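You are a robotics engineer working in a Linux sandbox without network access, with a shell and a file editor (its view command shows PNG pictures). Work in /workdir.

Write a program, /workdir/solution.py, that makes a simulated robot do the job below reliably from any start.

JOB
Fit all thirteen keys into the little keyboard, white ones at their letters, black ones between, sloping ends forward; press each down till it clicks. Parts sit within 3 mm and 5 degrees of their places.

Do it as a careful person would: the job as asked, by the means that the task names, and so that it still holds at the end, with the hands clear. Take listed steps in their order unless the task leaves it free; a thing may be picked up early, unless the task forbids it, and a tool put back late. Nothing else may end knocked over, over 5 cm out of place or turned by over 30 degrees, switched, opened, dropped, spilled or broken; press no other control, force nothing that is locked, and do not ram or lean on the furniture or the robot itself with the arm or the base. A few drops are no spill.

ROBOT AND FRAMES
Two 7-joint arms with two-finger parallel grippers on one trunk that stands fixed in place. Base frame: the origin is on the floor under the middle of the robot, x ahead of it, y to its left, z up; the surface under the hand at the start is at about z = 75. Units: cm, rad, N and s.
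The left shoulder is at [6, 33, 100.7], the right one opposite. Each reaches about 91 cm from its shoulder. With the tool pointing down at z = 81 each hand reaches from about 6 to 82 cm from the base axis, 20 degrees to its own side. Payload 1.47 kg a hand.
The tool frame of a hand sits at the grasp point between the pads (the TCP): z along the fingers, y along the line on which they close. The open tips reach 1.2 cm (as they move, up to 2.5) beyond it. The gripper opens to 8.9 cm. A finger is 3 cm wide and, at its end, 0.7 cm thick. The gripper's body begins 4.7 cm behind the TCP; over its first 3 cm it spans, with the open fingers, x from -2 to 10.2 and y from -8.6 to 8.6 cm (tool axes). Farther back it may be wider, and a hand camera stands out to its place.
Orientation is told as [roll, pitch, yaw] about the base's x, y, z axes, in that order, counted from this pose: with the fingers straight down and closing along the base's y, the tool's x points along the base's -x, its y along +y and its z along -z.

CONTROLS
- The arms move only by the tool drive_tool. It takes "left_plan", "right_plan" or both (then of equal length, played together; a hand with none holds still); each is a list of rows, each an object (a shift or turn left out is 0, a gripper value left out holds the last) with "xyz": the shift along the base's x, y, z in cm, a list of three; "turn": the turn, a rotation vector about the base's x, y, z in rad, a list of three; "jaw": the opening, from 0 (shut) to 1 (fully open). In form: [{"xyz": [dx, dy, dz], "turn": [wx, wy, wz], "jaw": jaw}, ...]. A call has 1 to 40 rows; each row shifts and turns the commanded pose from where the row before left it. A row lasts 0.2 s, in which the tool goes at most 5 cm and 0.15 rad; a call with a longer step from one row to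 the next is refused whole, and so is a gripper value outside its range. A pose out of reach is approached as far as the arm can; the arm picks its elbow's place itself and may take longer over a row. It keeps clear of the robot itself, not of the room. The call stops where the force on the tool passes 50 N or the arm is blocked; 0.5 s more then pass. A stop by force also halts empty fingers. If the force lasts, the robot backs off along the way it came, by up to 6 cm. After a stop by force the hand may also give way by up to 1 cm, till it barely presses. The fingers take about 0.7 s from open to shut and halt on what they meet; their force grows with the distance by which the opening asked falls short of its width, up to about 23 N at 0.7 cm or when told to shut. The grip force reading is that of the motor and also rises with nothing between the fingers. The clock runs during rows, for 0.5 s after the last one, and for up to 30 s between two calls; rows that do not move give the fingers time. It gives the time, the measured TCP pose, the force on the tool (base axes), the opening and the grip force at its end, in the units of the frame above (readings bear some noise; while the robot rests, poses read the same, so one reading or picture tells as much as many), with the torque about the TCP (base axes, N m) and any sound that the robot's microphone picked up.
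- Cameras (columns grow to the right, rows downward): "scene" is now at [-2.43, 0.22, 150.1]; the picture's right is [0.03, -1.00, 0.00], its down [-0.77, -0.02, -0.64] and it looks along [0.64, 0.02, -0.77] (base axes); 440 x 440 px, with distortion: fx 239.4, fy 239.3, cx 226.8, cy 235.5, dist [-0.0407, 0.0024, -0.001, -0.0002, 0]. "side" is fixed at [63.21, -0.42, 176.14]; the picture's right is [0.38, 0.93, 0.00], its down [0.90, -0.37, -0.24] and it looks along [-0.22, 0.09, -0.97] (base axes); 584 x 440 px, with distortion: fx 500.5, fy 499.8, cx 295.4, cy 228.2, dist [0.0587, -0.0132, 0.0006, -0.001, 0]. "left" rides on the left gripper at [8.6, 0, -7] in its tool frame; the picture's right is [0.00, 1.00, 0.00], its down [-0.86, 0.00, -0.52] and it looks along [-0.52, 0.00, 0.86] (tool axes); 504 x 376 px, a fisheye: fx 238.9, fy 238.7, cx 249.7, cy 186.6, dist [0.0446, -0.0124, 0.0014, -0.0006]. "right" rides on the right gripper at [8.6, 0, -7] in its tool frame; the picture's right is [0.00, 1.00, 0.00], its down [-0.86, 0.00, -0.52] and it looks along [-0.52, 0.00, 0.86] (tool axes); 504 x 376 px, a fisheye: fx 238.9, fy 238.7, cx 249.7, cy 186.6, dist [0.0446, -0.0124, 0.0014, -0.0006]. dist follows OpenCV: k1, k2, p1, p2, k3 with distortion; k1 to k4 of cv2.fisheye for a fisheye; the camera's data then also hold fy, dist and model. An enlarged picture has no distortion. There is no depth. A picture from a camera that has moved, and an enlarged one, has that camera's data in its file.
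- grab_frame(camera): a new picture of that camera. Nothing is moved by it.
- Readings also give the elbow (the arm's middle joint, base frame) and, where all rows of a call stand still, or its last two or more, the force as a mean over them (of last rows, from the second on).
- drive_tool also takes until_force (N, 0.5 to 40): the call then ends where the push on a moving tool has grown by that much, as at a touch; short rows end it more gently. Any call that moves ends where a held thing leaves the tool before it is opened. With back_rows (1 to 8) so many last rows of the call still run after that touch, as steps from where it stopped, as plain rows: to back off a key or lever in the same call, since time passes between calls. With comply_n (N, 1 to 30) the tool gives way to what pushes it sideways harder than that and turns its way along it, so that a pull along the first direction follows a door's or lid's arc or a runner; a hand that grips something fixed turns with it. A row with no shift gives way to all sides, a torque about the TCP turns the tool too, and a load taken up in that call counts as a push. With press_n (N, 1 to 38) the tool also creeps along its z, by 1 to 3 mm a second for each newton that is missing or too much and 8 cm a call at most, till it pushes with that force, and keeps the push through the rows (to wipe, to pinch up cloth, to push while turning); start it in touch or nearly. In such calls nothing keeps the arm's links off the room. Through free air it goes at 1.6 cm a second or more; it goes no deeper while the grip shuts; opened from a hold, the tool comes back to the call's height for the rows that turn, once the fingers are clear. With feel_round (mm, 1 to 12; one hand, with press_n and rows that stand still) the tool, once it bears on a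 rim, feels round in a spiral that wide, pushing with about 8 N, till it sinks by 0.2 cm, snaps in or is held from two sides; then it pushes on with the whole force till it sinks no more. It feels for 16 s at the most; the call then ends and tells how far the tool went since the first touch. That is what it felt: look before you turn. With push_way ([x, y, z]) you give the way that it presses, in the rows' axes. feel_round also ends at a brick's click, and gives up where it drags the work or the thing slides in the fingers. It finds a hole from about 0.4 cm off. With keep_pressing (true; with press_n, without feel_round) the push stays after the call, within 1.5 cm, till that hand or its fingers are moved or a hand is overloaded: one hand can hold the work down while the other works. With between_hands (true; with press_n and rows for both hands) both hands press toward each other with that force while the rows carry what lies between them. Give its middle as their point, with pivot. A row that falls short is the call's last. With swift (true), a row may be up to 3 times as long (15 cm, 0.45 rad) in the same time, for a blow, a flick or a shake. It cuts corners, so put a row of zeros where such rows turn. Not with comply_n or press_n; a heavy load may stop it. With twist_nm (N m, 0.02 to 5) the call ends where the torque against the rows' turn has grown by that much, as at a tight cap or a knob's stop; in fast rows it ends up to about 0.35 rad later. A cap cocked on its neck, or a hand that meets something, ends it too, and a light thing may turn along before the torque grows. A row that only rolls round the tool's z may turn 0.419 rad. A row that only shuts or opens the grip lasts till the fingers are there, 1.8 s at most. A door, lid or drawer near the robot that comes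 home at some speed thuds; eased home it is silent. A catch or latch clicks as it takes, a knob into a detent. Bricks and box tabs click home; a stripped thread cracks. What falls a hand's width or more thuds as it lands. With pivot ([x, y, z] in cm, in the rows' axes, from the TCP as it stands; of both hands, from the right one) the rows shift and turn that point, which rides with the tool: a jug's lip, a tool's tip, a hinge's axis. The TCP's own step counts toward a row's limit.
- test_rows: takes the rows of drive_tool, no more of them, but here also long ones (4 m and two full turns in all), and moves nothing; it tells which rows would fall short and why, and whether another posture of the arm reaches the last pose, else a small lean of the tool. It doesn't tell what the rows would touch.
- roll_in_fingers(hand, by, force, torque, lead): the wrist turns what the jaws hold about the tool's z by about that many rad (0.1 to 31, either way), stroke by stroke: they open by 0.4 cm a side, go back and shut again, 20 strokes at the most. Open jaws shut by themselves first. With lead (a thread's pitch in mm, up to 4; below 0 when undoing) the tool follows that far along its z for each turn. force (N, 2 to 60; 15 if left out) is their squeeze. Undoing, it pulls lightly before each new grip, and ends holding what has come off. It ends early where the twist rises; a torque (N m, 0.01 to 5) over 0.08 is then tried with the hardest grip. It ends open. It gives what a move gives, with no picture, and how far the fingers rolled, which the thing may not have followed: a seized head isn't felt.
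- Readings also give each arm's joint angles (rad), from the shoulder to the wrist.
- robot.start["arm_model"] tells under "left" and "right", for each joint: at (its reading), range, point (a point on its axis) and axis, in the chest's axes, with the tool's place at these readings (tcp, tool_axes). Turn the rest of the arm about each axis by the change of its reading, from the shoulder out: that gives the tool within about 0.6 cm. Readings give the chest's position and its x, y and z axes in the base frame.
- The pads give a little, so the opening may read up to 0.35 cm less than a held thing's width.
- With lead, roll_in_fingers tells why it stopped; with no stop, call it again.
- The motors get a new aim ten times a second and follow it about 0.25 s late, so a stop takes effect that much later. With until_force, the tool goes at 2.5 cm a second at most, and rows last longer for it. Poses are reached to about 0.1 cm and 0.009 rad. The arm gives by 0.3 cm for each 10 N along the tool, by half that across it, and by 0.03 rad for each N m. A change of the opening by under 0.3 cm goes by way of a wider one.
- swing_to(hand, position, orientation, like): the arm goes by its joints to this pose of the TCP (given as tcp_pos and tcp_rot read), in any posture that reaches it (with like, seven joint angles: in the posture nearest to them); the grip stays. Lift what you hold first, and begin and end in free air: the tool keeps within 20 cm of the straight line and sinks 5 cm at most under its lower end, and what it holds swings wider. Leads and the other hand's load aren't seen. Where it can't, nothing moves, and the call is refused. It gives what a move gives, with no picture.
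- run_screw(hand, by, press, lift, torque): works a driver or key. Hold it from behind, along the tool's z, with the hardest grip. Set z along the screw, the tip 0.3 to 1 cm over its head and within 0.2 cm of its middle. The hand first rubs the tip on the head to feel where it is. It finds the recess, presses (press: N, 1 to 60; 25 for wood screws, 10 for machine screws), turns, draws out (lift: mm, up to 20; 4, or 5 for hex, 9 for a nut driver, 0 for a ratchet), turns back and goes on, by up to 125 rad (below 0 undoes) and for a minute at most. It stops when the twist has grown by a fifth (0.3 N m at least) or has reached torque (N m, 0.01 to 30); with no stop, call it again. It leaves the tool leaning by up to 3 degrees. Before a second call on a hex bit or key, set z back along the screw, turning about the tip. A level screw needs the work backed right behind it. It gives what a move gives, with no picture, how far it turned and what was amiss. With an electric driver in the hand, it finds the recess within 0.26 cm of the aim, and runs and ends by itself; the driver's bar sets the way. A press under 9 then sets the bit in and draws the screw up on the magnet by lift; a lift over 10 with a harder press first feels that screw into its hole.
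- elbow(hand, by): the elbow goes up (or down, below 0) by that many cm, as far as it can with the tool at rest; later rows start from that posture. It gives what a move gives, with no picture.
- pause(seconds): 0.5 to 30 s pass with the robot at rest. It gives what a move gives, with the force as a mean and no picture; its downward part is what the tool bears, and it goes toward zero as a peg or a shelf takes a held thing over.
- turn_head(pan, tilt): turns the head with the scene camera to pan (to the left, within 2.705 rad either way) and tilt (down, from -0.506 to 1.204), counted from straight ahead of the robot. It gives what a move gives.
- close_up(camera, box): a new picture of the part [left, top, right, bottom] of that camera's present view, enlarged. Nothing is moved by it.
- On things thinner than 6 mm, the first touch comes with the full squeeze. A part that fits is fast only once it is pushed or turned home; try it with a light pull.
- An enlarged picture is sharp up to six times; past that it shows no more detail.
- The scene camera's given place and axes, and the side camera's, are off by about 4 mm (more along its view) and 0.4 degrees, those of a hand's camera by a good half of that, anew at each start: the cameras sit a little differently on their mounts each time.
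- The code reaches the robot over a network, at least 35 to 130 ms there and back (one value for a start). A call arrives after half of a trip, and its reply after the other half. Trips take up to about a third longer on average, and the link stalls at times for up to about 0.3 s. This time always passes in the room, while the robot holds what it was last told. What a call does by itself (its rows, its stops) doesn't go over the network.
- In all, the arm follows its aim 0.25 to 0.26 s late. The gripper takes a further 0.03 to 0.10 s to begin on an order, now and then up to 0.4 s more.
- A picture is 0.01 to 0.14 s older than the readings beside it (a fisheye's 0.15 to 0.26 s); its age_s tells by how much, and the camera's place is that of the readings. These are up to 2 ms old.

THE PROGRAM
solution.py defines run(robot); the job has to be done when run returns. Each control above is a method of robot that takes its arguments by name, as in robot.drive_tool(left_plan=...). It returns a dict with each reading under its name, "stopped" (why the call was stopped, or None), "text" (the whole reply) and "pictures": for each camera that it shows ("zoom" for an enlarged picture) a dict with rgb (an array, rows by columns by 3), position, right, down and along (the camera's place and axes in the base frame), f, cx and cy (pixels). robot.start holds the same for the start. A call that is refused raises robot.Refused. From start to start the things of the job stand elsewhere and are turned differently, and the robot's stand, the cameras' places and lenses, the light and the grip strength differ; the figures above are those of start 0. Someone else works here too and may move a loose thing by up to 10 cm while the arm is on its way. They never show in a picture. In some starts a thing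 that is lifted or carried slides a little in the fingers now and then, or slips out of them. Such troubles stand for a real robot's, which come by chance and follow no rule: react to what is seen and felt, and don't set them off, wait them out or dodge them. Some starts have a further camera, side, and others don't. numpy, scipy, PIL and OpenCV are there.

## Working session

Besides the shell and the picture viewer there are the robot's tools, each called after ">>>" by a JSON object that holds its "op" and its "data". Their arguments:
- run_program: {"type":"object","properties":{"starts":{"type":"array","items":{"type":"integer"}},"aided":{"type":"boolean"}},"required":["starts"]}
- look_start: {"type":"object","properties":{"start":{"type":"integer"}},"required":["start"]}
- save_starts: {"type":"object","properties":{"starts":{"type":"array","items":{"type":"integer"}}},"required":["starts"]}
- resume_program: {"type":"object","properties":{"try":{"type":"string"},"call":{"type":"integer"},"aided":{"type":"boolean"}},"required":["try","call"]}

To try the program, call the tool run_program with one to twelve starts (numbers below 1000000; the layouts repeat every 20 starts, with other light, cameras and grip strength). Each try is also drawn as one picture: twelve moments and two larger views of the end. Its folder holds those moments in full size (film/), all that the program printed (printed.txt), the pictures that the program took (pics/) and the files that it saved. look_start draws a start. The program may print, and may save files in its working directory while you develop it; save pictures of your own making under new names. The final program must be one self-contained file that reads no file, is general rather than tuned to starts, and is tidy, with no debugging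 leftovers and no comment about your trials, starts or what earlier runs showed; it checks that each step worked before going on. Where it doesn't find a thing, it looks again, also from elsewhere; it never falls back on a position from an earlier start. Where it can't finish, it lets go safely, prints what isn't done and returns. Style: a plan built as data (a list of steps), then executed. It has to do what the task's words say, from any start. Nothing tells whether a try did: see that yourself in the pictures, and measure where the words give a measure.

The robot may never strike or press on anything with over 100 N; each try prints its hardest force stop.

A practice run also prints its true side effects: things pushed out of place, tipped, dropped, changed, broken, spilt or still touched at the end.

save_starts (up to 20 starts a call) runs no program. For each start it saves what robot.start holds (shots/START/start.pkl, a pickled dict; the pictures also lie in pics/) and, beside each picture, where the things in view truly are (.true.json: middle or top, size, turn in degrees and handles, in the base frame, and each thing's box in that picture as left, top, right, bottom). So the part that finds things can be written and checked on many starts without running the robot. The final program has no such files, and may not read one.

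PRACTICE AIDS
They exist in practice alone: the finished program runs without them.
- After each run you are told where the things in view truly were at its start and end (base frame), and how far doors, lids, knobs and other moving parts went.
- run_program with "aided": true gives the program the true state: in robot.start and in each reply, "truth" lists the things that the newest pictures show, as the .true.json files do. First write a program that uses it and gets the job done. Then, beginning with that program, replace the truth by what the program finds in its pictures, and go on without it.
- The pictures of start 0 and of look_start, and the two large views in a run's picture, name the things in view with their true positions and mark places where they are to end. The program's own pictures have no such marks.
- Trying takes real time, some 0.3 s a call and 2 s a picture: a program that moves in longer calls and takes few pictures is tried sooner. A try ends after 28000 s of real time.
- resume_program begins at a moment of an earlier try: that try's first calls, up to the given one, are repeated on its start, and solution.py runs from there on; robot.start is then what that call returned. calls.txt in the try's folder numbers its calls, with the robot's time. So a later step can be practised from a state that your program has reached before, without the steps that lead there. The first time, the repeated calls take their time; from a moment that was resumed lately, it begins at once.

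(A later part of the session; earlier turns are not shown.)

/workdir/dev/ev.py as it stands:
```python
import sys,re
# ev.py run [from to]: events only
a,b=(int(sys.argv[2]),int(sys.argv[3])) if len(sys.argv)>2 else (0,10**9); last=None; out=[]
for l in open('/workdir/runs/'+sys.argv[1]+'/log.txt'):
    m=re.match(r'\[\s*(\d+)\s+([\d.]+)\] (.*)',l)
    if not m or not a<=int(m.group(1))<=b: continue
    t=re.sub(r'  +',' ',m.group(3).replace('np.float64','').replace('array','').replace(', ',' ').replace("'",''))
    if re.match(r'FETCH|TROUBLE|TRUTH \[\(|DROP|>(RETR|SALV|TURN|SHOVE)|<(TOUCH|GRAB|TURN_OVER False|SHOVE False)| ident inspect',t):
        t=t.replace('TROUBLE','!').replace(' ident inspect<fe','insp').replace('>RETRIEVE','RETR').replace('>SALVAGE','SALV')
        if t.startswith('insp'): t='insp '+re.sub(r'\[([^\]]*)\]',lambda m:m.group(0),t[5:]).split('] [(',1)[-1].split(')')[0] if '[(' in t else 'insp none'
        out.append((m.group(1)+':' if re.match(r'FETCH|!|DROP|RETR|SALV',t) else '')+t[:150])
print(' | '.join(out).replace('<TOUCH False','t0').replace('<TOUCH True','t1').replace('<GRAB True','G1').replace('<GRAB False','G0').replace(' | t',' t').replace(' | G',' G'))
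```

>>> {"op": "run_program", "data": {"starts": [81,82,84,85,91,96,87,88], "aided": true}}

```text
start 81: the program ran to its end; ended at 2915 s after 1629 calls; force stops 0; side effects: octave black on the floor; picture: runs/013_start81/film.png
truly, at the start (base frame, cm): little keyboard middle [49.8, 3.0, 77.8], turned -90.0 degrees; long piano key middle [43.6, -24.0, 76.7], turned -86.0 degrees; long piano key middle [44.3, 26.3, 76.7], turned 90.0 degrees; long piano key middle [43.6, -13.0, 76.7], turned -88.0 degrees; long piano key middle [43.6, 35.5, 76.7], turned -87.0 degrees; long piano key middle [43.6, -29.5, 76.7], turned -92.0 degrees; long piano key middle [43.6, 19.0, 76.7], turned -92.0 degrees; long piano key middle [43.6, 30.0, 76.7], turned -89.0 degrees; long piano key middle [43.6, -18.5, 76.7], turned -93.0 degrees; short piano key middle [58.5, 30.0, 77.2], turned -85.0 degrees; short piano key middle [58.5, -14.5, 77.2], turned -94.0 degrees; short piano key middle [58.5, 20.5, 77.2], turned -96.0 degrees; short piano key middle [58.5, -19.5, 77.2], turned -87.0 degrees; short piano key middle [58.5, -24.5, 77.2], turned -92.0 degrees; work board middle [49.3, 3.0, 75.4], turned -90.0 degrees
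truly, at the end (base frame, cm): little keyboard middle [49.8, 3.3, 77.8], turned -91.0 degrees; long piano key middle [48.5, 11.5, 78.8], turned -91.0 degrees; long piano key middle [48.4, 9.2, 78.8], turned -91.0 degrees; long piano key middle [48.4, 6.8, 78.8], turned -91.0 degrees; long piano key middle [48.4, 4.5, 78.8], turned -91.0 degrees; long piano key middle [48.3, 2.1, 78.8], turned -91.0 degrees; long piano key middle [48.3, -0.2, 78.8], turned -91.0 degrees; long piano key middle [48.3, -2.6, 78.8], turned -91.0 degrees; long piano key middle [48.2, -4.9, 78.8], turned -91.0 degrees; short piano key middle [35.5, 20.7, 0.6], turned -104.0 degrees; short piano key middle [50.8, 3.6, 79.4], turned -91.0 degrees; short piano key middle [50.9, 7.8, 79.4], turned -91.0 degrees; short piano key middle [50.8, 0.9, 79.4], turned -91.0 degrees; short piano key middle [50.7, -1.8, 79.4], turned -91.0 degrees; work board middle [49.3, 3.0, 75.4], turned -90.0 degrees; headphone lead middle [76.5, 11.6, 76.0]
truly, parts that move: top c key turns from 0 (shut) to 3 (open) degrees: -0 at the start, -0 to -0 on the way, -0 at the end; highest b key turns from 0 (shut) to 3 (open) degrees: -0 at the start, -0 to -0 on the way, -0 at the end
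 recent call last):
  File "solution.py", line 1593, in run
    try: _run(_Rec(robot))
         ~~~~^^^^^^^^^^^^^
  File "solution.py", line 1499, in run
    if not job.attempt(*step):
           ~~~~~~~~~~~^^^^^^^
  File "solution.py", line 1472, in attempt
    action(self, *arguments)
    ~~~~~~^^^^^^^^^^^^^^^^^^
  File "solution.py", line 1579, in _w
    try: action(job, *a)
         ~~~~~~^^^^^^^^^
  File "solution.py", line 1440, in fit_next
    self.take_stock()
    ~~~~~~~~~~~~~~~^^
  File "solution.py", line 1078, in take_stock
    if self.survey():
       ~~~~~~~~~~~^^
  File "solution.py", line 1071, in survey
    if self.salvage([note for note in notes if note not in self.loose], thorough=margin > 0):
       ~~~~~~~~~~~~^^^^^^^^^^^^^^^^^^^^^^^^^^^^^^^^^^^^^^^^^^^^^^^^^^^^^^^^^^^^^^^^^^^^^^^^^
  File "solution.py", line 1566, in _salvage2
    def _salvage2(j, missing, thorough): _log('>SALVAGE', thorough, missing); return _salvage(j, missing, thorough)
                                                                                     ~~~~~~~~^^^^^^^^^^^^^^^^^^^^^^
  File "solution.py", line 1322, in salvage
    return any(self.retrieve(bar, max(map(length_of, missing)))
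               for bar in itertools.chain(self.stray_bars(thorough), fallen * thorough) if self.setbacks_at(bar) < 3)
  File "solution.py", line 1323, in <genexpr>
    for bar in itertools.chain(self.stray_bars(thorough), fallen * thorough) if self.setbacks_at(bar) < 3)
               ~~~~~~~~~~~~~~~^^^^^^^^^^^^^^^^^^^^^^^^^^^^^^^^^^^^^^^^^^^^^^
  File "solution.py", line 1311, in stray_bars
    near = [lifted(seen, -3) for _, seen in spot_bars(self.overview(point, 22), pose(point), 12, self.scenery())
                                                      ~~~~~~~~~~~~~^^^^^^^^^^^
  File "solution.py", line 938, in overview
    return self.view_of(hand, point, distance, np.pi if far else yaw, pitch=SIGHT)
           ~~~~~~~~~~~~^^^^^^^^^^^^^^^^^^^^^^^^^^^^^^^^^^^^^^^^^^^^^^^^^^^^^^^^^^^
  File "solution.py", line 931, in view_of
    return hand.look(field)
           ~~~~~~~~~^^^^^^^
  File "solution.py", line 824, in look
    picture = self.robot.grab_frame(camera=self.name)['pictures'][self.name]
              ~~~~~~~~~~~~~~~~~~~~~^^^^^^^^^^^^^^^^^^
  File "solution.py", line 1523, in _call
    if _tm.time() - _T0 > _CAP: raise TimeoutError('cap')
                                ^^^^^^^^^^^^^^^^^^^^^^^^^
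TimeoutError: cap
robot time 2914.6 calls 1605 pics 661 real 4200 cpu 232

start 82: the program ran to its end; ended at 728 s after 452 calls; force stops 0; side effects: none; picture: runs/013_start82/film.png
truly, at the start (base frame, cm): little keyboard middle [44.8, -7.0, 77.8], turned -90.0 degrees; long piano key middle [38.6, -34.0, 76.7], turned -86.0 degrees; long piano key middle [38.6, 14.5, 76.7], turned -93.0 degrees; long piano key middle [38.6, -23.0, 76.7], turned -88.0 degrees; long piano key middle [38.6, 25.5, 76.7], turned -87.0 degrees; long piano key middle [38.6, -39.5, 76.7], turned -92.0 degrees; long piano key middle [37.5, 9.8, 76.7], turned 86.0 degrees; long piano key middle [38.6, 20.0, 76.7], turned -89.0 degrees; long piano key middle [38.6, -28.5, 76.7], turned -93.0 degrees; short piano key middle [53.5, 20.0, 77.2], turned -85.0 degrees; short piano key middle [53.5, -24.5, 77.2], turned -94.0 degrees; short piano key middle [53.5, 10.5, 77.2], turned -96.0 degrees; short piano key middle [53.5, -29.5, 77.2], turned -87.0 degrees; short piano key middle [54.8, -34.0, 77.2], turned 83.0 degrees; work board middle [44.3, -7.0, 75.4], turned -90.0 degrees; headphone lead middle [71.5, 1.6, 76.0]
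truly, at the end (base frame, cm): little keyboard middle [44.8, -7.0, 77.8], turned -90.0 degrees; long piano key middle [43.3, 1.2, 78.8], turned -90.0 degrees; long piano key middle [43.3, -1.1, 78.8], turned -90.0 degrees; long piano key middle [43.3, -3.5, 78.8], turned -90.0 degrees; long piano key middle [43.3, -5.8, 78.8], turned -90.0 degrees; long piano key middle [43.3, -8.2, 78.8], turned -90.0 degrees; long piano key middle [43.3, -10.5, 78.8], turned -90.0 degrees; long piano key middle [43.3, -12.9, 78.8], turned -90.0 degrees; long piano key middle [43.3, -15.2, 78.8], turned -90.0 degrees; short piano key middle [45.8, 0.3, 79.4], turned -90.0 degrees; short piano key middle [45.8, -6.7, 79.4], turned -90.0 degrees; short piano key middle [45.8, -2.5, 79.4], turned -90.0 degrees; short piano key middle [45.8, -9.4, 79.4], turned -90.0 degrees; short piano key middle [45.8, -12.0, 79.4], turned -90.0 degrees; highest b key middle [60.7, 53.7, 81.0], turned to -0.0 degrees (shut 0.0, open 3.0); top c key middle [61.5, 51.6, 81.0], turned to -0.0 degrees (shut 0.0, open 3.0)
truly, parts that move: highest b key turns from 0 (shut) to 3 (open) degrees: -0 at the start, -0 to -0 on the way, -0 at the end; top c key turns from 0 (shut) to 3 (open) degrees: -0 at the start, -0 to -0 on the way, -0 at the end
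fit_next: dropped
fit_next: dropped
fit_next: it found no way there; nothing moved
All thirteen keys are in and have clicked.
robot time 727.5 calls 448 pics 128 real 1342 cpu 63

start 84: the program ran to its end; ended at 1402 s after 819 calls; force stops 0; side effects: none; picture: runs/013_start84/film.png
truly, at the start (base frame, cm): little keyboard middle [54.8, -7.0, 77.8], turned -90.0 degrees; long piano key middle [48.6, -34.0, 76.7], turned -86.0 degrees; long piano key middle [48.6, 14.5, 76.7], turned -93.0 degrees; long piano key middle [48.6, -23.0, 76.7], turned -88.0 degrees; long piano key middle [51.8, 27.5, 76.7], turned 55.0 degrees; long piano key middle [48.6, -39.5, 76.7], turned -92.0 degrees; long piano key middle [48.6, 9.0, 76.7], turned -92.0 degrees; long piano key middle [48.6, 20.0, 76.7], turned -89.0 degrees; long piano key middle [48.6, -28.5, 76.7], turned -93.0 degrees; short piano key middle [63.5, 20.0, 77.2], turned -85.0 degrees; short piano key middle [63.5, -24.5, 77.2], turned -94.0 degrees; short piano key middle [63.5, 10.5, 77.2], turned -96.0 degrees; short piano key middle [63.5, -29.5, 77.2], turned -87.0 degrees; short piano key middle [63.5, -34.5, 77.2], turned -92.0 degrees; work board middle [54.3, -7.0, 75.4], turned -90.0 degrees
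truly, at the end (base frame, cm): little keyboard middle [54.8, -7.0, 77.8], turned -90.0 degrees; long piano key middle [53.3, 1.2, 78.8], turned -90.0 degrees; long piano key middle [53.3, -1.1, 78.8], turned -90.0 degrees; long piano key middle [53.3, -3.5, 78.8], turned -90.0 degrees; long piano key middle [53.3, -5.8, 78.8], turned -90.0 degrees; long piano key middle [53.3, -8.2, 78.8], turned -90.0 degrees; long piano key middle [53.3, -10.5, 78.8], turned -90.0 degrees; long piano key middle [53.3, -12.9, 78.8], turned -90.0 degrees; long piano key middle [53.3, -15.2, 78.8], turned -90.0 degrees; short piano key middle [55.8, 0.3, 79.4], turned -90.0 degrees; short piano key middle [55.8, -6.7, 79.4], turned -90.0 degrees; short piano key middle [55.8, -2.5, 79.4], turned -90.0 degrees; short piano key middle [55.8, -12.1, 79.4], turned -90.0 degrees; short piano key middle [55.8, -9.4, 79.4], turned -90.0 degrees; highest b key middle [70.7, 53.7, 81.0], turned to -0.0 degrees (shut 0.0, open 3.0); top c key middle [71.5, 51.6, 81.0], turned to -0.0 degrees (shut 0.0, open 3.0)
truly, parts that move: highest b key turns from 0 (shut) to 3 (open) degrees: -0 at the start, -0 to -0 on the way, -0 at the end; top c key turns from 0 (shut) to 3 (open) degrees: -0 at the start, -0 to -0 on the way, -0 at the end
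fit_next: dropped
fit_next: the key slipped out of the fingers
fit_next: dropped
fit_next: the hand did not get to its place
fit_next: dropped
fit_next: the key slipped out of the fingers
fit_next: dropped
fit_next: the other hand did not get to the key
fit_next: the key slipped out of the fingers
All thirteen keys are in and have clicked.
robot time 1402.3 calls 808 pics 324 real 2381 cpu 196

start 85: the program ran to its end; ended at 838 s after 449 calls; force stops 0; side effects: none; picture: runs/013_start85/film.png
truly, at the start (base frame, cm): little keyboard middle [60.9, 3.5, 77.8], turned 175.0 degrees; long piano key middle [53.6, -24.0, 76.7], turned -86.0 degrees; long piano key middle [53.6, 24.5, 76.7], turned -93.0 degrees; long piano key middle [53.6, -13.0, 76.7], turned -88.0 degrees; long piano key middle [53.6, 35.5, 76.7], turned -87.0 degrees; long piano key middle [53.6, -29.5, 76.7], turned -92.0 degrees; long piano key middle [53.6, 19.0, 76.7], turned -92.0 degrees; long piano key middle [53.6, 30.0, 76.7], turned -89.0 degrees; long piano key middle [53.6, -18.5, 76.7], turned -93.0 degrees; short piano key middle [68.5, 30.0, 77.2], turned -85.0 degrees; short piano key middle [68.5, -14.5, 77.2], turned -94.0 degrees; short piano key middle [68.5, 20.5, 77.2], turned -96.0 degrees; short piano key middle [68.5, -19.5, 77.2], turned -87.0 degrees; short piano key middle [68.5, -24.5, 77.2], turned -92.0 degrees; work board middle [59.3, 3.0, 75.4], turned -90.0 degrees
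truly, at the end (base frame, cm): little keyboard middle [60.9, 3.5, 77.8], turned 175.0 degrees; long piano key middle [69.2, 4.3, 78.8], turned 176.0 degrees; long piano key middle [66.9, 4.5, 78.8], turned 176.0 degrees; long piano key middle [64.5, 4.7, 78.8], turned 175.0 degrees; long piano key middle [62.2, 4.9, 78.8], turned 175.0 degrees; long piano key middle [59.9, 5.1, 78.8], turned 176.0 degrees; long piano key middle [57.5, 5.3, 78.8], turned 175.0 degrees; long piano key middle [55.2, 5.4, 78.8], turned 175.0 degrees; long piano key middle [52.8, 5.6, 78.8], turned 175.0 degrees; short piano key middle [55.8, 2.9, 79.4], turned 175.0 degrees; short piano key middle [61.2, 2.5, 79.4], turned 176.0 degrees; short piano key middle [58.5, 2.7, 79.4], turned 176.0 degrees; short piano key middle [65.3, 2.2, 79.4], turned 176.0 degrees; short piano key middle [68.1, 2.0, 79.4], turned 176.0 degrees
fit_next: dropped
fit_next: the key slipped out of the fingers
All thirteen keys are in and have clicked.
robot time 838.1 calls 447 pics 111 real 1454 cpu 60

start 91: the program ran to its end; ended at 1786 s after 1237 calls; force stops 0; side effects: octave white on the floor; picture: runs/013_start91/film.png
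truly, at the start (base frame, cm): little keyboard middle [41.9, 2.7, 77.8], turned 10.0 degrees; long piano key middle [33.6, -24.0, 76.7], turned -86.0 degrees; long piano key middle [30.5, 24.6, 76.7], turned 97.0 degrees; long piano key middle [33.6, -13.0, 76.7], turned -88.0 degrees; long piano key middle [33.6, 35.5, 76.7], turned -87.0 degrees; long piano key middle [33.6, -29.5, 76.7], turned -92.0 degrees; long piano key middle [33.6, 19.0, 76.7], turned -92.0 degrees; long piano key middle [33.6, 30.0, 76.7], turned -89.0 degrees; long piano key middle [33.6, -18.5, 76.7], turned -93.0 degrees; short piano key middle [48.5, 30.0, 77.2], turned -85.0 degrees; short piano key middle [48.5, -14.5, 77.2], turned -94.0 degrees; short piano key middle [48.5, 20.5, 77.2], turned -96.0 degrees; short piano key middle [48.5, -19.5, 77.2], turned -87.0 degrees; short piano key middle [48.5, -24.5, 77.2], turned -92.0 degrees; work board middle [39.3, 3.0, 75.4], turned -90.0 degrees; headphone lead middle [66.5, 11.6, 76.0]
truly, at the end (base frame, cm): little keyboard middle [41.9, 2.7, 77.8], turned 10.0 degrees; long piano key middle [34.1, -0.3, 78.8], turned 10.0 degrees; long piano key middle [19.3, -6.4, 1.0], turned -110.0 degrees; long piano key middle [38.7, 0.6, 78.8], turned 10.0 degrees; long piano key middle [41.0, 1.0, 78.8], turned 10.0 degrees; long piano key middle [43.3, 1.4, 78.8], turned 10.0 degrees; long piano key middle [45.6, 1.9, 78.8], turned 10.0 degrees; long piano key middle [48.0, 2.3, 78.8], turned 10.0 degrees; long piano key middle [50.3, 2.7, 78.8], turned 10.0 degrees; short piano key middle [48.5, 30.0, 77.2], turned -85.0 degrees; short piano key middle [45.2, -13.6, 77.2], turned -90.0 degrees; short piano key middle [48.5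, 20.5, 77.2], turned -96.0 degrees; short piano key middle [48.5, -19.5, 77.2], turned -87.0 degrees; short piano key middle [48.5, -24.5, 77.2], turned -92.0 degrees; top c key middle [56.5, 61.6, 81.0], turned to -0.0 degrees (shut 0.0, open 3.0); highest b key middle [55.7, 63.7, 81.0], turned to -0.0 degrees (shut 0.0, open 3.0)
truly, parts that move: top c key turns from 0 (shut) to 3 (open) degrees: -0 at the start, -0 to -0 on the way, -0 at the end; highest b key turns from 0 (shut) to 3 (open) degrees: -0 at the start, -0 to -0 on the way, -0 at the end
fit_next: dropped
fit_next: dropped
fit_next: the key is not where it was
fit_next: the key is not where it was
fit_next: dropped
fit_next: the key is not where it was
fit_next: the key is not where it was
fit_next: the key was not found
fit_next: the key was not found
fit_next: the key was not found
fit_next: the key was not found
fit_next: the key was not found
fit_next: the key was not found
Not fitted: C#, D, D#, F#, G#, A#
robot time 1785.5 calls 1220 pics 640 real 3072 cpu 303

start 96: the program ran to its end; ended at 791 s after 522 calls; force stops 0; side effects: none; picture: runs/013_start96/film.png
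truly, at the start (base frame, cm): little keyboard middle [49.8, -2.0, 77.8], turned -90.0 degrees; long piano key middle [43.6, -29.0, 76.7], turned -86.0 degrees; long piano key middle [43.6, 19.5, 76.7], turned -93.0 degrees; long piano key middle [42.1, -18.9, 76.7], turned 87.0 degrees; long piano key middle [43.6, 30.5, 76.7], turned -87.0 degrees; long piano key middle [43.6, -34.5, 76.7], turned -92.0 degrees; long piano key middle [43.6, 14.0, 76.7], turned -92.0 degrees; long piano key middle [43.6, 25.0, 76.7], turned -89.0 degrees; long piano key middle [43.6, -23.5, 76.7], turned -93.0 degrees; short piano key middle [58.5, 25.0, 77.2], turned -85.0 degrees; short piano key middle [58.5, -19.5, 77.2], turned -94.0 degrees; short piano key middle [58.5, 17.4, 77.2], turned -95.0 degrees; short piano key middle [58.5, -24.5, 77.2], turned -87.0 degrees; short piano key middle [58.5, -29.5, 77.2], turned -92.0 degrees; work board middle [49.3, -2.0, 75.4], turned -90.0 degrees; headphone lead middle [76.5, 6.6, 76.0]
truly, at the end (base frame, cm): little keyboard middle [49.8, -2.0, 77.8], turned -90.0 degrees; long piano key middle [48.3, 6.2, 78.8], turned -90.0 degrees; long piano key middle [48.3, 3.9, 78.8], turned -90.0 degrees; long piano key middle [48.3, 1.5, 78.8], turned -90.0 degrees; long piano key middle [48.3, -0.8, 78.8], turned -90.0 degrees; long piano key middle [48.3, -3.2, 78.8], turned -90.0 degrees; long piano key middle [48.3, -5.5, 78.8], turned -90.0 degrees; long piano key middle [48.3, -7.9, 78.8], turned -90.0 degrees; long piano key middle [48.3, -10.2, 78.8], turned -90.0 degrees; short piano key middle [50.8, 5.3, 79.4], turned -90.0 degrees; short piano key middle [50.8, -1.7, 79.4], turned -90.0 degrees; short piano key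 middle [50.8, 2.5, 79.4], turned -90.0 degrees; short piano key middle [50.8, -4.4, 79.4], turned -90.0 degrees; short piano key middle [50.8, -7.1, 79.4], turned -90.0 degrees; highest b key middle [65.7, 58.7, 81.0], turned to -0.0 degrees (shut 0.0, open 3.0); top c key middle [66.5, 56.6, 81.0], turned to -0.0 degrees (shut 0.0, open 3.0)
truly, parts that move: highest b key turns from 0 (shut) to 3 (open) degrees: -0 at the start, -0 to -0 on the way, -0 at the end; top c key turns from 0 (shut) to 3 (open) degrees: -0 at the start, -0 to -0 on the way, -0 at the end
fit_next: dropped
fit_next: dropped
fit_next: dropped
All thirteen keys are in and have clicked.
robot time 790.6 calls 517 pics 181 real 1510 cpu 96

start 87: the program ran to its end; ended at 1748 s after 1016 calls; force stops 1, the hardest at 50 N; side effects: none; picture: runs/013_start87/film.png
truly, at the start (base frame, cm): little keyboard middle [49.8, 3.0, 77.8], turned -90.0 degrees; long piano key middle [43.6, -24.0, 76.7], turned -86.0 degrees; long piano key middle [43.6, 24.5, 76.7], turned -93.0 degrees; long piano key middle [43.6, -13.0, 76.7], turned -88.0 degrees; long piano key middle [43.6, 35.5, 76.7], turned -87.0 degrees; long piano key middle [43.6, -29.5, 76.7], turned -92.0 degrees; long piano key middle [43.6, 19.0, 76.7], turned -92.0 degrees; long piano key middle [43.6, 30.0, 76.7], turned -89.0 degrees; long piano key middle [43.6, -18.5, 76.7], turned -93.0 degrees; short piano key middle [58.5, 30.0, 77.2], turned -85.0 degrees; short piano key middle [58.5, -14.5, 77.2], turned -94.0 degrees; short piano key middle [60.0, 21.9, 77.2], turned 143.0 degrees; short piano key middle [58.5, -19.5, 77.2], turned -87.0 degrees; short piano key middle [58.5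, -24.5, 77.2], turned -92.0 degrees; work board middle [49.3, 3.0, 75.4], turned -90.0 degrees; tumbler middle [76.0, -25.0, 79.6], turned -90.0 degrees
truly, at the end (base frame, cm): little keyboard middle [49.8, 3.0, 77.8], turned -90.0 degrees; long piano key middle [48.3, 11.2, 78.8], turned -90.0 degrees; long piano key middle [48.3, 8.9, 78.8], turned -90.0 degrees; long piano key middle [48.3, 6.5, 78.8], turned -90.0 degrees; long piano key middle [48.3, 4.2, 78.8], turned -90.0 degrees; long piano key middle [48.3, 1.8, 78.8], turned -90.0 degrees; long piano key middle [48.3, -0.5, 78.8], turned -90.0 degrees; long piano key middle [48.3, -2.9, 78.8], turned -90.0 degrees; long piano key middle [48.3, -5.2, 78.8], turned -90.0 degrees; short piano key middle [50.8, 10.3, 79.4], turned -90.0 degrees; short piano key middle [50.8, 3.3, 79.4], turned -90.0 degrees; short piano key middle [50.8, 7.5, 79.4], turned -90.0 degrees; short piano key middle [50.8, 0.6, 79.4], turned -90.0 degrees; short piano key middle [50.8, -2.1, 79.4], turned -90.0 degrees; top c key middle [66.5, 61.6, 81.0], turned to -0.0 degrees (shut 0.0, open 3.0); highest b key middle [65.7, 63.7, 81.0], turned to -0.0 degrees (shut 0.0, open 3.0)
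truly, parts that move: top c key turns from 0 (shut) to 3 (open) degrees: -0 at the start, -0 to -0 on the way, -0 at the end; highest b key turns from 0 (shut) to 3 (open) degrees: -0 at the start, -0 to -0 on the way, -0 at the end; highest a key turns from 0 (shut) to 3 (open) degrees: -0 at the start, -0 to -0 on the way, -0 at the end; highest g key turns from 0 (shut) to 3 (open) degrees: -0 at the start, -0 to -0 on the way, -0 at the end; highest a sharp key turns from 0 (shut) to 3 (open) degrees: -0 at the start, -0 to -0 on the way, -0 at the end
fit_next: dropped
fit_next: no hand gets the key to its seat
fit_next: dropped
fit_next: the key is not where it was
fit_next: dropped
All thirteen keys are in and have clicked.
robot time 1748.2 calls 1005 pics 415 real 2800 cpu 330

start 88: the program ran to its end; ended at 1482 s after 896 calls; force stops 0; side effects: none; picture: runs/013_start88/film.png
truly, at the start (base frame, cm): little keyboard middle [49.8, 3.0, 77.8], turned -90.0 degrees; long piano key middle [43.6, -24.0, 76.7], turned -86.0 degrees; long piano key middle [43.6, 24.5, 76.7], turned -93.0 degrees; long piano key middle [43.6, -13.0, 76.7], turned -88.0 degrees; long piano key middle [43.6, 35.5, 76.7], turned -87.0 degrees; long piano key middle [40.3, -29.8, 76.7], turned 98.0 degrees; long piano key middle [43.6, 19.0, 76.7], turned -92.0 degrees; long piano key middle [43.6, 30.0, 76.7], turned -89.0 degrees; long piano key middle [43.6, -18.5, 76.7], turned -93.0 degrees; short piano key middle [58.5, 30.0, 77.2], turned -85.0 degrees; short piano key middle [58.5, -14.5, 77.2], turned -94.0 degrees; short piano key middle [58.5, 20.5, 77.2], turned -96.0 degrees; short piano key middle [58.5, -19.5, 77.2], turned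 -87.0 degrees; short piano key middle [59.9, -26.4, 77.2], turned -143.0 degrees; work board middle [49.3, 3.0, 75.4], turned -90.0 degrees; tumbler middle [76.0, -25.0, 79.6], turned -90.0 degrees
truly, at the end (base frame, cm): little keyboard middle [49.8, 3.0, 77.8], turned -90.0 degrees; long piano key middle [48.3, 11.2, 78.8], turned -90.0 degrees; long piano key middle [48.3, 8.8, 78.8], turned -90.0 degrees; long piano key middle [48.3, 6.5, 78.8], turned -90.0 degrees; long piano key middle [48.3, 4.1, 78.8], turned -90.0 degrees; long piano key middle [48.3, 1.8, 78.8], turned -90.0 degrees; long piano key middle [48.3, -0.6, 78.8], turned -90.0 degrees; long piano key middle [48.3, -2.9, 78.8], turned -90.0 degrees; long piano key middle [48.3, -5.3, 78.8], turned -90.0 degrees; short piano key middle [50.7, 7.4, 79.4], turned -90.0 degrees; short piano key middle [50.7, 3.3, 79.4], turned -90.0 degrees; short piano key middle [50.7, 10.2, 79.4], turned -90.0 degrees; short piano key middle [50.7, 0.6, 79.4], turned -90.0 degrees; short piano key middle [50.8, -2.1, 79.4], turned -90.0 degrees; top c key middle [66.5, 61.6, 81.0], turned to -0.0 degrees (shut 0.0, open 3.0); highest b key middle [65.7, 63.7, 81.0], turned to -0.0 degrees (shut 0.0, open 3.0)
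truly, parts that move: top c key turns from 0 (shut) to 3 (open) degrees: -0 at the start, -0 to -0 on the way, -0 at the end; highest b key turns from 0 (shut) to 3 (open) degrees: -0 at the start, -0 to -0 on the way, -0 at the end
fit_next: dropped
fit_next: the fingers did not close on the key
fit_next: the key slipped out of the fingers
fit_next: dropped
fit_next: dropped
fit_next: the key slipped out of the fingers
fit_next: the key slipped out of the fingers
fit_next: dropped
fit_next: there is no room for the fingers beside the key
fit_next: the key slipped out of the fingers
All thirteen keys are in and have clicked.
robot time 1482.1 calls 885 pics 332 real 2438 cpu 150
```

```bash
cd /workdir/dev; for s in 81 91; do echo "== $s"; python3 ev.py 013_start$s | cut -c1-3600; done
```

```text
== 81
43:FETCH A | insp A 0.78 0 | 61:FETCH E | insp E 0.81 0 | 70:! the key slipped out of the fingers | TRUTH [(long [6.0 6.1 4.0] -78.0 0)] | 96:SALV False [E] | 107:SALV True [E] | 110:RETR [ 48.44 -3.42 172.79] [(long [0.6 1.0 4.0] 0.05 0)] t1 G1 | 145:FETCH B | insp E 0.81 0 | insp B 0.78 0 | 156:DROP B on keyboard [-7.34 10.48] | 157:! dropped | TRUTH [(long [-7.3 10.4 4.5] -140.0 6)] | 180:SALV False [E] | 183:RETR [50.14 12.53 57.6 ] [(long [0.4 -2.6 4.5] 0.12 6)] t1 G1 | 215:FETCH E | insp E 0.81 0 | 233:FETCH B | insp B 0.8 0 | 252:FETCH high C | insp high C 0.81 0 | 271:FETCH D | insp D 0.75 0 | 291:FETCH C | insp C 0.79 0 | 311:FETCH F | insp F 0.82 0 | 330:FETCH G | insp G 0.74 0 | 350:FETCH D# | insp C# 0.71 0 | 368:FETCH F# | insp C# 0.69 0 | 377:DROP F# beside [11.55 13. ] | 378:! dropped | TRUTH [(short [12.6 12.0 4.0] -57.0 38)] | 395:FETCH F# | insp F# 0.65 3 | >TURN_OVER F# 0 | <TURN_OVER False | insp F# 0.68 3 | >TURN_OVER F# 0 | insp C# 0.75 0 | 445:FETCH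 G# | insp C# 0.69 0 | 453:DROP G# on keyboard [10.69 11.44] | 454:! dropped | TRUTH [(short [17.4 6.8 0.6] -114.0 90)] | 472:FETCH G# | insp G# 0.64 1 | >TURN_OVER G# 0 | insp C# 0.75 0 | 510:FETCH C# | insp C# 0.7 0 | 519:DROP C# on keyboard [-4.38 4.08] | 520:! dropped | TRUTH [(short [-4.5 2.9 5.9] -82.0 12)] | 533:SALV False [C#] | 545:SALV True [C#] | 553:RETR [ 31.81 5.01 157.08] [(short [-0.1 0.7 13.4] -0.02 4)] t1 G0 t0 t1 G0 | >SHOVE [ 31.81 5.01 157.08] -0.1 | <SHOVE False | 593:SALV True [C#] | 603:FETCH A# | insp C# 0.7 0 | 620:FETCH C# | 625:SALV False [C#] | 635:SALV True [C#] | 650:SALV True [C#] | 661:RETR [ 31.45 -40.8 214.68] [] t0 t0 t1 G0 | >SHOVE [ 31.45 -40.8 214.68] -0.1 | <SHOVE False | 677:! the key was not found | TRUTH [(short [-17.3 -6.2 -75.2] -104.0 90)] | 691:SALV False [C#] | 700:SALV True [C#] | 703:RETR [36.63 -2.36 15.71] [] t0 t0 t0 | 726:SALV True [C#] | 733:FETCH C# | 740:SALV False [C#] | 749:SALV True [C#] | 756:RETR [ 45.13 -9.85 141.37] [] t0 t0 t0 | >SHOVE [ 45.13 -9.85 141.37] 1.2 | 783:SALV False [C#] | 794:SALV True [C#] | 812:SALV True [C#] | 821:! the key was not found | TRUTH [(short [-17.1 -6.2 -75.2] -104.0 90)] | 836:SALV False [C#] | 847:SALV True [C#] | 850:RETR [61.38 -1.27 0. ] [] t1 G0 t1 G0 t1 G0 | >SHOVE [61.38 -1.27 0. ] 3.3 | 879:SALV False [C#] | 888:SALV True [C#] | 902:SALV True [C#] | 909:FETCH C# | 917:SALV False [C#] | 926:SALV True [C#] | 940:SALV True [C#] | 947:! the key was not found | TRUTH [(short [-17.1 -6.2 -75.2] -104.0 90)] | 963:SALV False [C#] | 974:SALV True [C#] | 991:SALV True [C#] | 1001:FETCH C# | 1011:SALV False [C#] | 1022:SALV True [C#] | 1025:RETR [61.38 4.76 0. ] [] t1 G0 t0 t1 G0 | >SHOVE [61.38 4.76 0. ] 3.2 | 1054:SALV False [C#] | 1064:SALV True [C#] | 1081:SALV True [C#] | 1090:!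 the key was not found | TRUTH [(short [-17.0 -6.2 -75.2] -104.0 90)] | 1102:SALV False [C#] | 1111:SALV True [C#] | 1129:SALV True [C#] | 1141:FETCH C# | 1150:SALV False [C#] | 1162:SALV True [C#] | 1171:RETR [61.26 -1.37 0. ] [] t1 G0 t1 G0 t1 G0 | >SHOVE [61.26 -1.37 0. ] 3.2 | 1199:SALV False [C#] | 1209:SALV True [C#] | 1212:RETR [61.38 -1.25 0. ] [] t1 G0 t1 G0 t1 G0 | >SHOVE [61.38 -1.25 0. ] 3.3 | 1240:SALV False [C#] | 1250:SALV True [C#] | 1271:RETR [62.07 -1.49 0.24] [] t0 t0 t0 | >SHOVE [62.07 -1.49 0.24] 1.2 | 1296:SALV False [C#] | 1307:SALV True [C#] | 1329:SALV True [C#] | 1339:! the key was not found | TRUTH [(short [-17.0 -6.2 -75.2] -104.0 90)] | 1353:SALV False [C#] | 1364:SALV True [C#] | 1370:RETR [ 56.44 15.83 157.08] [] t0 t0 t0 | >SHOVE [ 56.44 15.83 157.08] 1.2 | 1393:SALV F
== 91
43:FETCH E | insp E 0.78 0 | 63:FETCH A | insp A 0.78 0 | 72:DROP A on keyboard [-13.56 11.05] | 73:! dropped | TRUTH [(long [-12.9 12.5 0.9] -74.0 90)] | 99:FETCH A | insp A 0.38 3 | >TURN_OVER A 0 | <TURN_OVER False | >SHOVE [28.45 4. 28.71] 1.6 | insp A 0.47 3 | insp A 0.42 3 | >TURN_OVER A 0 | insp A 0.78 0 | 173:FETCH high C | insp high C 0.78 0 | 192:FETCH D | insp D 0.77 0 | 202:DROP D on keyboard [-10.84 7.63] | 203:! dropped | TRUTH [(long [-12.8 8.1 3.3] 152.0 35)] | 228:FETCH D | insp none | 233:! the key is not where it was | TRUTH [(long [-12.8 8.0 3.3] 152.0 35)] | 260:FETCH G | insp none | 265:! the key is not where it was | TRUTH [(long [-12.8 8.0 3.3] 152.0 35)] | 290:FETCH C | insp C 0.78 0 | 298:DROP C on keyboard [-12.49 2.75] | 299:! dropped | TRUTH [(long [-13.3 3.7 3.2] -30.0 28) (long [-12.9 8.0 3.3] 151.0 37)] | 323:SALV False [C D] | 328:RETR [ 28.17 -6.13 298.45] [(long [-1.3 -1.7 3.2] -0.37 28) (long [-0.2 -5.9 3.3] -0.35 37)] t1 G0 t1 G1 |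 370:FETCH C | insp C 0.77 0 | 389:FETCH B | insp B 0.79 0 | 410:FETCH G | insp G 0.73 0 | 429:FETCH F | insp F 0.79 0 | 449:FETCH D | insp none | 455:! the key is not where it was | TRUTH [(long [-23.9 3.6 -74.8] -110.0 90)] | 477:FETCH D | 477:RETR [23.32 1.05 5.53] [] t1 G0 t1 G0 t1 G0 | >SHOVE [23.32 1.05 5.53] -0.1 | <SHOVE False | 516:SALV False [D] | 524:SALV True [D] | 545:SALV True [D] | 547:RETR [ 48.63 -14.67 151.84] [(short [0.2 0.1 1.4] -0.02 0) (short [-4.8 -0.1 1.4] 0.1 0)] t1 G1 | insp none | 579:! the key is not where it was | TRUTH [(long [-24.0 4.0 -74.8] -110.0 90)] | 598:FETCH D | 598:RETR [23.28 1.09 5.76] [] t1 G0 t1 G0 t1 G0 | >SHOVE [23.28 1.09 5.76] -0.2 | <SHOVE False | 637:SALV False [D] | 645:SALV True [D] | 669:SALV True [D] | 678:! the key was not found | TRUTH [(long [-23.9 3.9 -74.8] -110.0 90)] | 694:SALV False [D] | 703:SALV True [D] | 727:SALV True [D] | 736:FETCH D | 749:SALV False [D] | 759:SALV True [D] | 780:SALV True [D] | 789:! the key was not found | TRUTH [(long [-23.9 3.9 -74.8] -110.0 90)] | 805:SALV False [D] | 814:SALV True [D] | 837:SALV True [D] | 846:FETCH D | 855:SALV False [D] | 864:SALV True [D] | 888:SALV True [D] | 897:! the key was not found | TRUTH [(long [-23.9 3.9 -74.8] -110.0 90)] | 914:SALV False [D] | 924:SALV True [D] | 946:SALV True [D] | 955:FETCH D | 964:SALV False [D] | 972:SALV True [D] | 997:SALV True [D] | 1006:! the key was not found | TRUTH [(long [-23.9 3.9 -74.8] -110.0 90)] | 1022:SALV False [D] | 1030:SALV True [D] | 1052:SALV True [D] | 1061:FETCH D | 1070:SALV False [D] | 1078:SALV True [D] | 1100:SALV True [D] | 1109:! the key was not found | TRUTH [(long [-23.9 3.9 -74.8] -110.0 90)] | 1125:SALV False [D] | 1134:SALV True [D] | 1157:SALV True [D] | 1166:FETCH D | 1177:SALV False [D] | 1185:SALV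 True [D] | 1208:SALV True [D] | 1218:! the key was not found | TRUTH [(long [-23.9 3.9 -74.8] -110.0 90)]
```

```bash
cd /workdir/dev; for s in 87 88 84 82; do echo "== $s"; python3 ev.py 013_start$s | sed -E 's/[0-9]+:FETCH ([A-G#]+|high C) \| insp ([A-G#]+|high C) 0\.[0-9]+ 0 \|/./g' | cut -c1-2800; done
```

```text
== 87
. . 72:DROP A on keyboard [-11.68 4.14] | 73:! dropped | TRUTH [(long [-13.0 4.2 1.0] 6.0 90)] | 99:FETCH A | insp A 0.55 1 | insp A 0.56 1 | >TURN_OVER A 0 | <TURN_OVER False | >SHOVE [ 45.74 16.15 -143.61] 1.9 | insp A 0.55 1 | insp A 0.56 1 | >TURN_OVER A 0 | <TURN_OVER False | >SHOVE [ 45.71 16.1 -143.61] 1.9 | insp A 0.55 1 | insp A 0.55 1 | >TURN_OVER A 0 | <TURN_OVER False | >SHOVE [ 45.65 16.13 -143.37] 1.9 | insp A 0.55 1 | insp A 0.55 1 | >TURN_OVER A 0 | <TURN_OVER False | >SHOVE [ 45.68 16.1 -143.37] 1.9 | insp A 0.56 1 | insp A 0.55 1 | >TURN_OVER A 0 | <TURN_OVER False | >SHOVE [ 45.66 16.11 -143.37] 1.9 | insp A 0.54 1 | insp A 0.54 1 | >TURN_OVER A 0 | <TURN_OVER False | >SHOVE [ 45.52 16.11 -143.37] 1.9 | insp A 0.55 1 | insp A 0.55 1 | >TURN_OVER A 0 | <TURN_OVER False | >SHOVE [ 45.44 16.12 -142.37] 1.9 | insp A 0.54 1 | insp A 0.55 1 | >TURN_OVER A 0 | <TURN_OVER False | >SHOVE [ 45.47 16.08 -142.37] 1.9 | 364:! no hand gets the key to its seat | TRUTH [(long [-13.1 4.4 0.9] 7.0 90)] | . 398:DROP high C on key [29.57 16.48] | 399:! dropped | TRUTH [(long [-13.1 4.4 1.0] 6.0 90) (long [30.2 16.8 3.4] -92.0 78)] | 425:SALV False [F#] | 438:FETCH high C | 438:RETR [ 45.37 15.96 -141.61] [(long [-0.1 -0.2 1.0] 1.52 90)] t1 G0 t1 G0 t1 G0 | >SHOVE [ 45.37 15.96 -141.61] 1.6 | 478:SALV False [F#] | 491:SALV True [F#] | 495:RETR [61.2 5.01 0. ] [] t1 G0 t1 G0 t1 G0 | >SHOVE [61.2 5.01 0. ] 3.3 | 536:SALV False [F#] | 549:SALV True [F#]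 | 558:RETR [37.25 -4.06 0. ] [] t0 t0 t0 | 574:RETR [ 60.24 -25.11 41.89] [(long [-2.1 -1.1 3.3] 1.12 78) (short [0.7 5.8 1.4] 1.2 0) (short [-1.3 1.3 1.4] 1.12 0)] t1 G0 t1 G0 t0 | >SHOVE [ 60.24 -25.11 41.89] 2.9 | insp high C 0.56 1 | insp high C 0.59 1 | >TURN_OVER high C 0 | insp high C 0.77 0 | . . . . . 761:FETCH A | insp A 0.52 1 | insp A 0.53 1 | >TURN_OVER A 0 | insp A 0.77 0 | . 826:FETCH D# | insp none | 830:! the key is not where it was | 844:FETCH D# | 844:RETR [ 59.98 22.16 251.33] [(short [-0.2 0.2 1.4] -0.02 0)] t1 G1 | insp C# 0.72 0 | . 894:DROP G# on keyboard [ 7.76 10.36] | 895:! dropped | TRUTH [(short [7.7 10.1 5.5] -75.0 1)] | 908:SALV False [G#] | 916:RETR [ 51.38 -5.18 183.26] [(short [0.2 -0.2 5.5] 0.0 1)] t1 G1 | . insp C# 0.74 0 | . insp C# 0.67 0 | 985:FETCH A# | insp A# 0.78 0
== 88
. . . 97:DROP high C beside [11.69 3. ] | 98:! dropped | TRUTH [(long [15.2 3.1 0.8] 94.0 180)] | 127:FETCH high C | insp high C 0.51 2 | insp high C 0.54 2 | >TURN_OVER high C 1 | insp high C 0.62 1 | >TURN_OVER high C 0 | insp high C 0.76 0 | . . 223:! the fingers did not close on the key | . 252:! the key slipped out of the fingers | . 280:DROP C on key [32.24 -0.86] | 281:! dropped | TRUTH [(long [28.5 -0.1 1.0] -82.0 90)] | 304:FETCH C | insp C 0.65 1 | >TURN_OVER C 0 | insp C 0.75 0 | . . . . 418:DROP D# on key [-28.52 18.01] | 419:! dropped | TRUTH [(short [-30.1 13.9 0.5] -63.0 90)] | . 451:! the key slipped out of the fingers | TRUTH [(short [-30.1 14.0 0.5] -63.0 90)] | . >SHOVE [ 55.29 -9.23 -163.08] 2.9 | insp C# 0.69 0 | >SHOVE [ 56.24 -9.22 -163.08] 2.9 | insp C# 0.69 0 | >SHOVE [ 57.18 -9.29 -163.08] 2.9 | insp C# 0.66 0 | insp C# 0.65 0 | . . . 640:! the key slipped out of the fingers | TRUTH [(short [-30.0 13.9 0.5] -64.0 90) (short [28.1 20.4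 0.5] -142.0 90)] | 663:FETCH A# | insp A# 0.57 1 | >TURN_OVER A# 0 | insp C# 0.72 0 | 702:FETCH C# | insp C# 0.63 1 | >TURN_OVER C# 0 | insp C# 0.65 0 | 733:DROP C# on keyboard [-10.59 9.5 ] | 734:! dropped | TRUTH [(short [-10.6 9.6 5.1] 91.0 5)] | 747:SALV False [C#] | 764:FETCH C# | insp C# 0.45 2 | insp C# 0.41 0 | insp C# 0.41 0 | >SHOVE [ 51.31 13.55 -154.84] 2.9 | <SHOVE False | 775:! there is no room for the fingers beside the key | TRUTH [(short [-10.5 10.4 5.1] 91.0 6)] | 789:SALV False [C#] | 808:SALV True [C#] | 812:RETR [ 33.68 3.62 157.08] [(short [-0.2 -0.1 12.5] 0.0 7)] t1 G1 | . 843:! the key slipped out of the fingers | 857:FETCH C# | insp C# 0.63 0
== 84
. . 76:DROP E on keyboard [ 6.45 11.12] | 77:! dropped | TRUTH [(long [6.5 11.2 4.8] -105.0 1)] | 109:SALV False [E] | 116:RETR [ 60.24 -14.56 130.9 ] [(long [0.4 2.7 4.8] -0.0 1)] t1 G1 | 127:! the key slipped out of the fingers | TRUTH [(long [10.0 10.1 4.2] -141.0 5)] | 158:SALV False [E] | 161:RETR [ 55.39 -17.1 73.3 ] [(long [0.6 -0.5 4.2] -0.05 5)] t1 G1 | . . . . 274:DROP C beside [11.55 3. ] | 275:! dropped | TRUTH [(long [16.2 4.6 0.8] 100.0 180)] | 301:FETCH C | insp C 0.51 2 | >TURN_OVER C 1 | insp C 0.58 1 | >TURN_OVER C 0 | insp C 0.78 0 | 366:FETCH G | 372:! the hand did not get to its place | 399:FETCH G | 399:RETR [ 48.55 -39.6 -160.08] [(long [-0.1 0.0 0.8] -0.0 0)] t1 G1 | insp G 0.72 0 | . . . . . 537:DROP G# on keyboard [11.66 2.57] | 538:! dropped | TRUTH [(short [12.9 2.6 3.8] -4.0 36)] | 560:SALV False [G# A#] | 595:SALV True [G#] | . 634:! the key slipped out of the fingers | TRUTH [(short [32.3 13.2 0.5] 83.0 90)] | . insp C# 0.63 0 | . 692:FETCH A# | insp A# 0.62 3 | >TURN_OVER A# 0 | insp A# 0.71 0 | 721:DROP A# beside [11.55 3. ] | 722:! dropped | TRUTH [(short [15.2 2.2 0.6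] 81.0 90)] | 737:FETCH A# | insp A# 0.64 1 | >TURN_OVER A# 0 | 748:! the other hand did not get to the key | TRUTH [(short [14.4 -3.5 0.6] -85.0 90)] | 766:FETCH A# | insp A# 0.46 1 | insp A# 0.54 1 | >TURN_OVER A# 0 | insp A# 0.7 0
== 82
. . . . . 129:DROP C beside [12.41 3. ] | 130:! dropped | . >SHOVE [ 39.56 -19.42 -159.08] 1.8 | 169:SALV False [F#] | insp C 0.77 0 | insp C 0.82 0 | . . . . insp C# 0.73 0 | 281:DROP D# on key [-26.18 18.14] | 282:! dropped | TRUTH [(short [-23.7 18.9 0.6] -82.0 90)] | . . 333:FETCH D# | insp D# 0.67 3 | >TURN_OVER D# 0 | <TURN_OVER False | >SHOVE [ 54.98 16.76 -141.37] 1.2 | insp D# 0.7 3 | >TURN_OVER D# 0 | 368:! it found no way there; nothing moved | TRUTH [(short [-4.5 1.1 15.3] -52.0 1)] | . insp C# 0.74 0 | . 429:FETCH D# | insp D# 0.77 0
```

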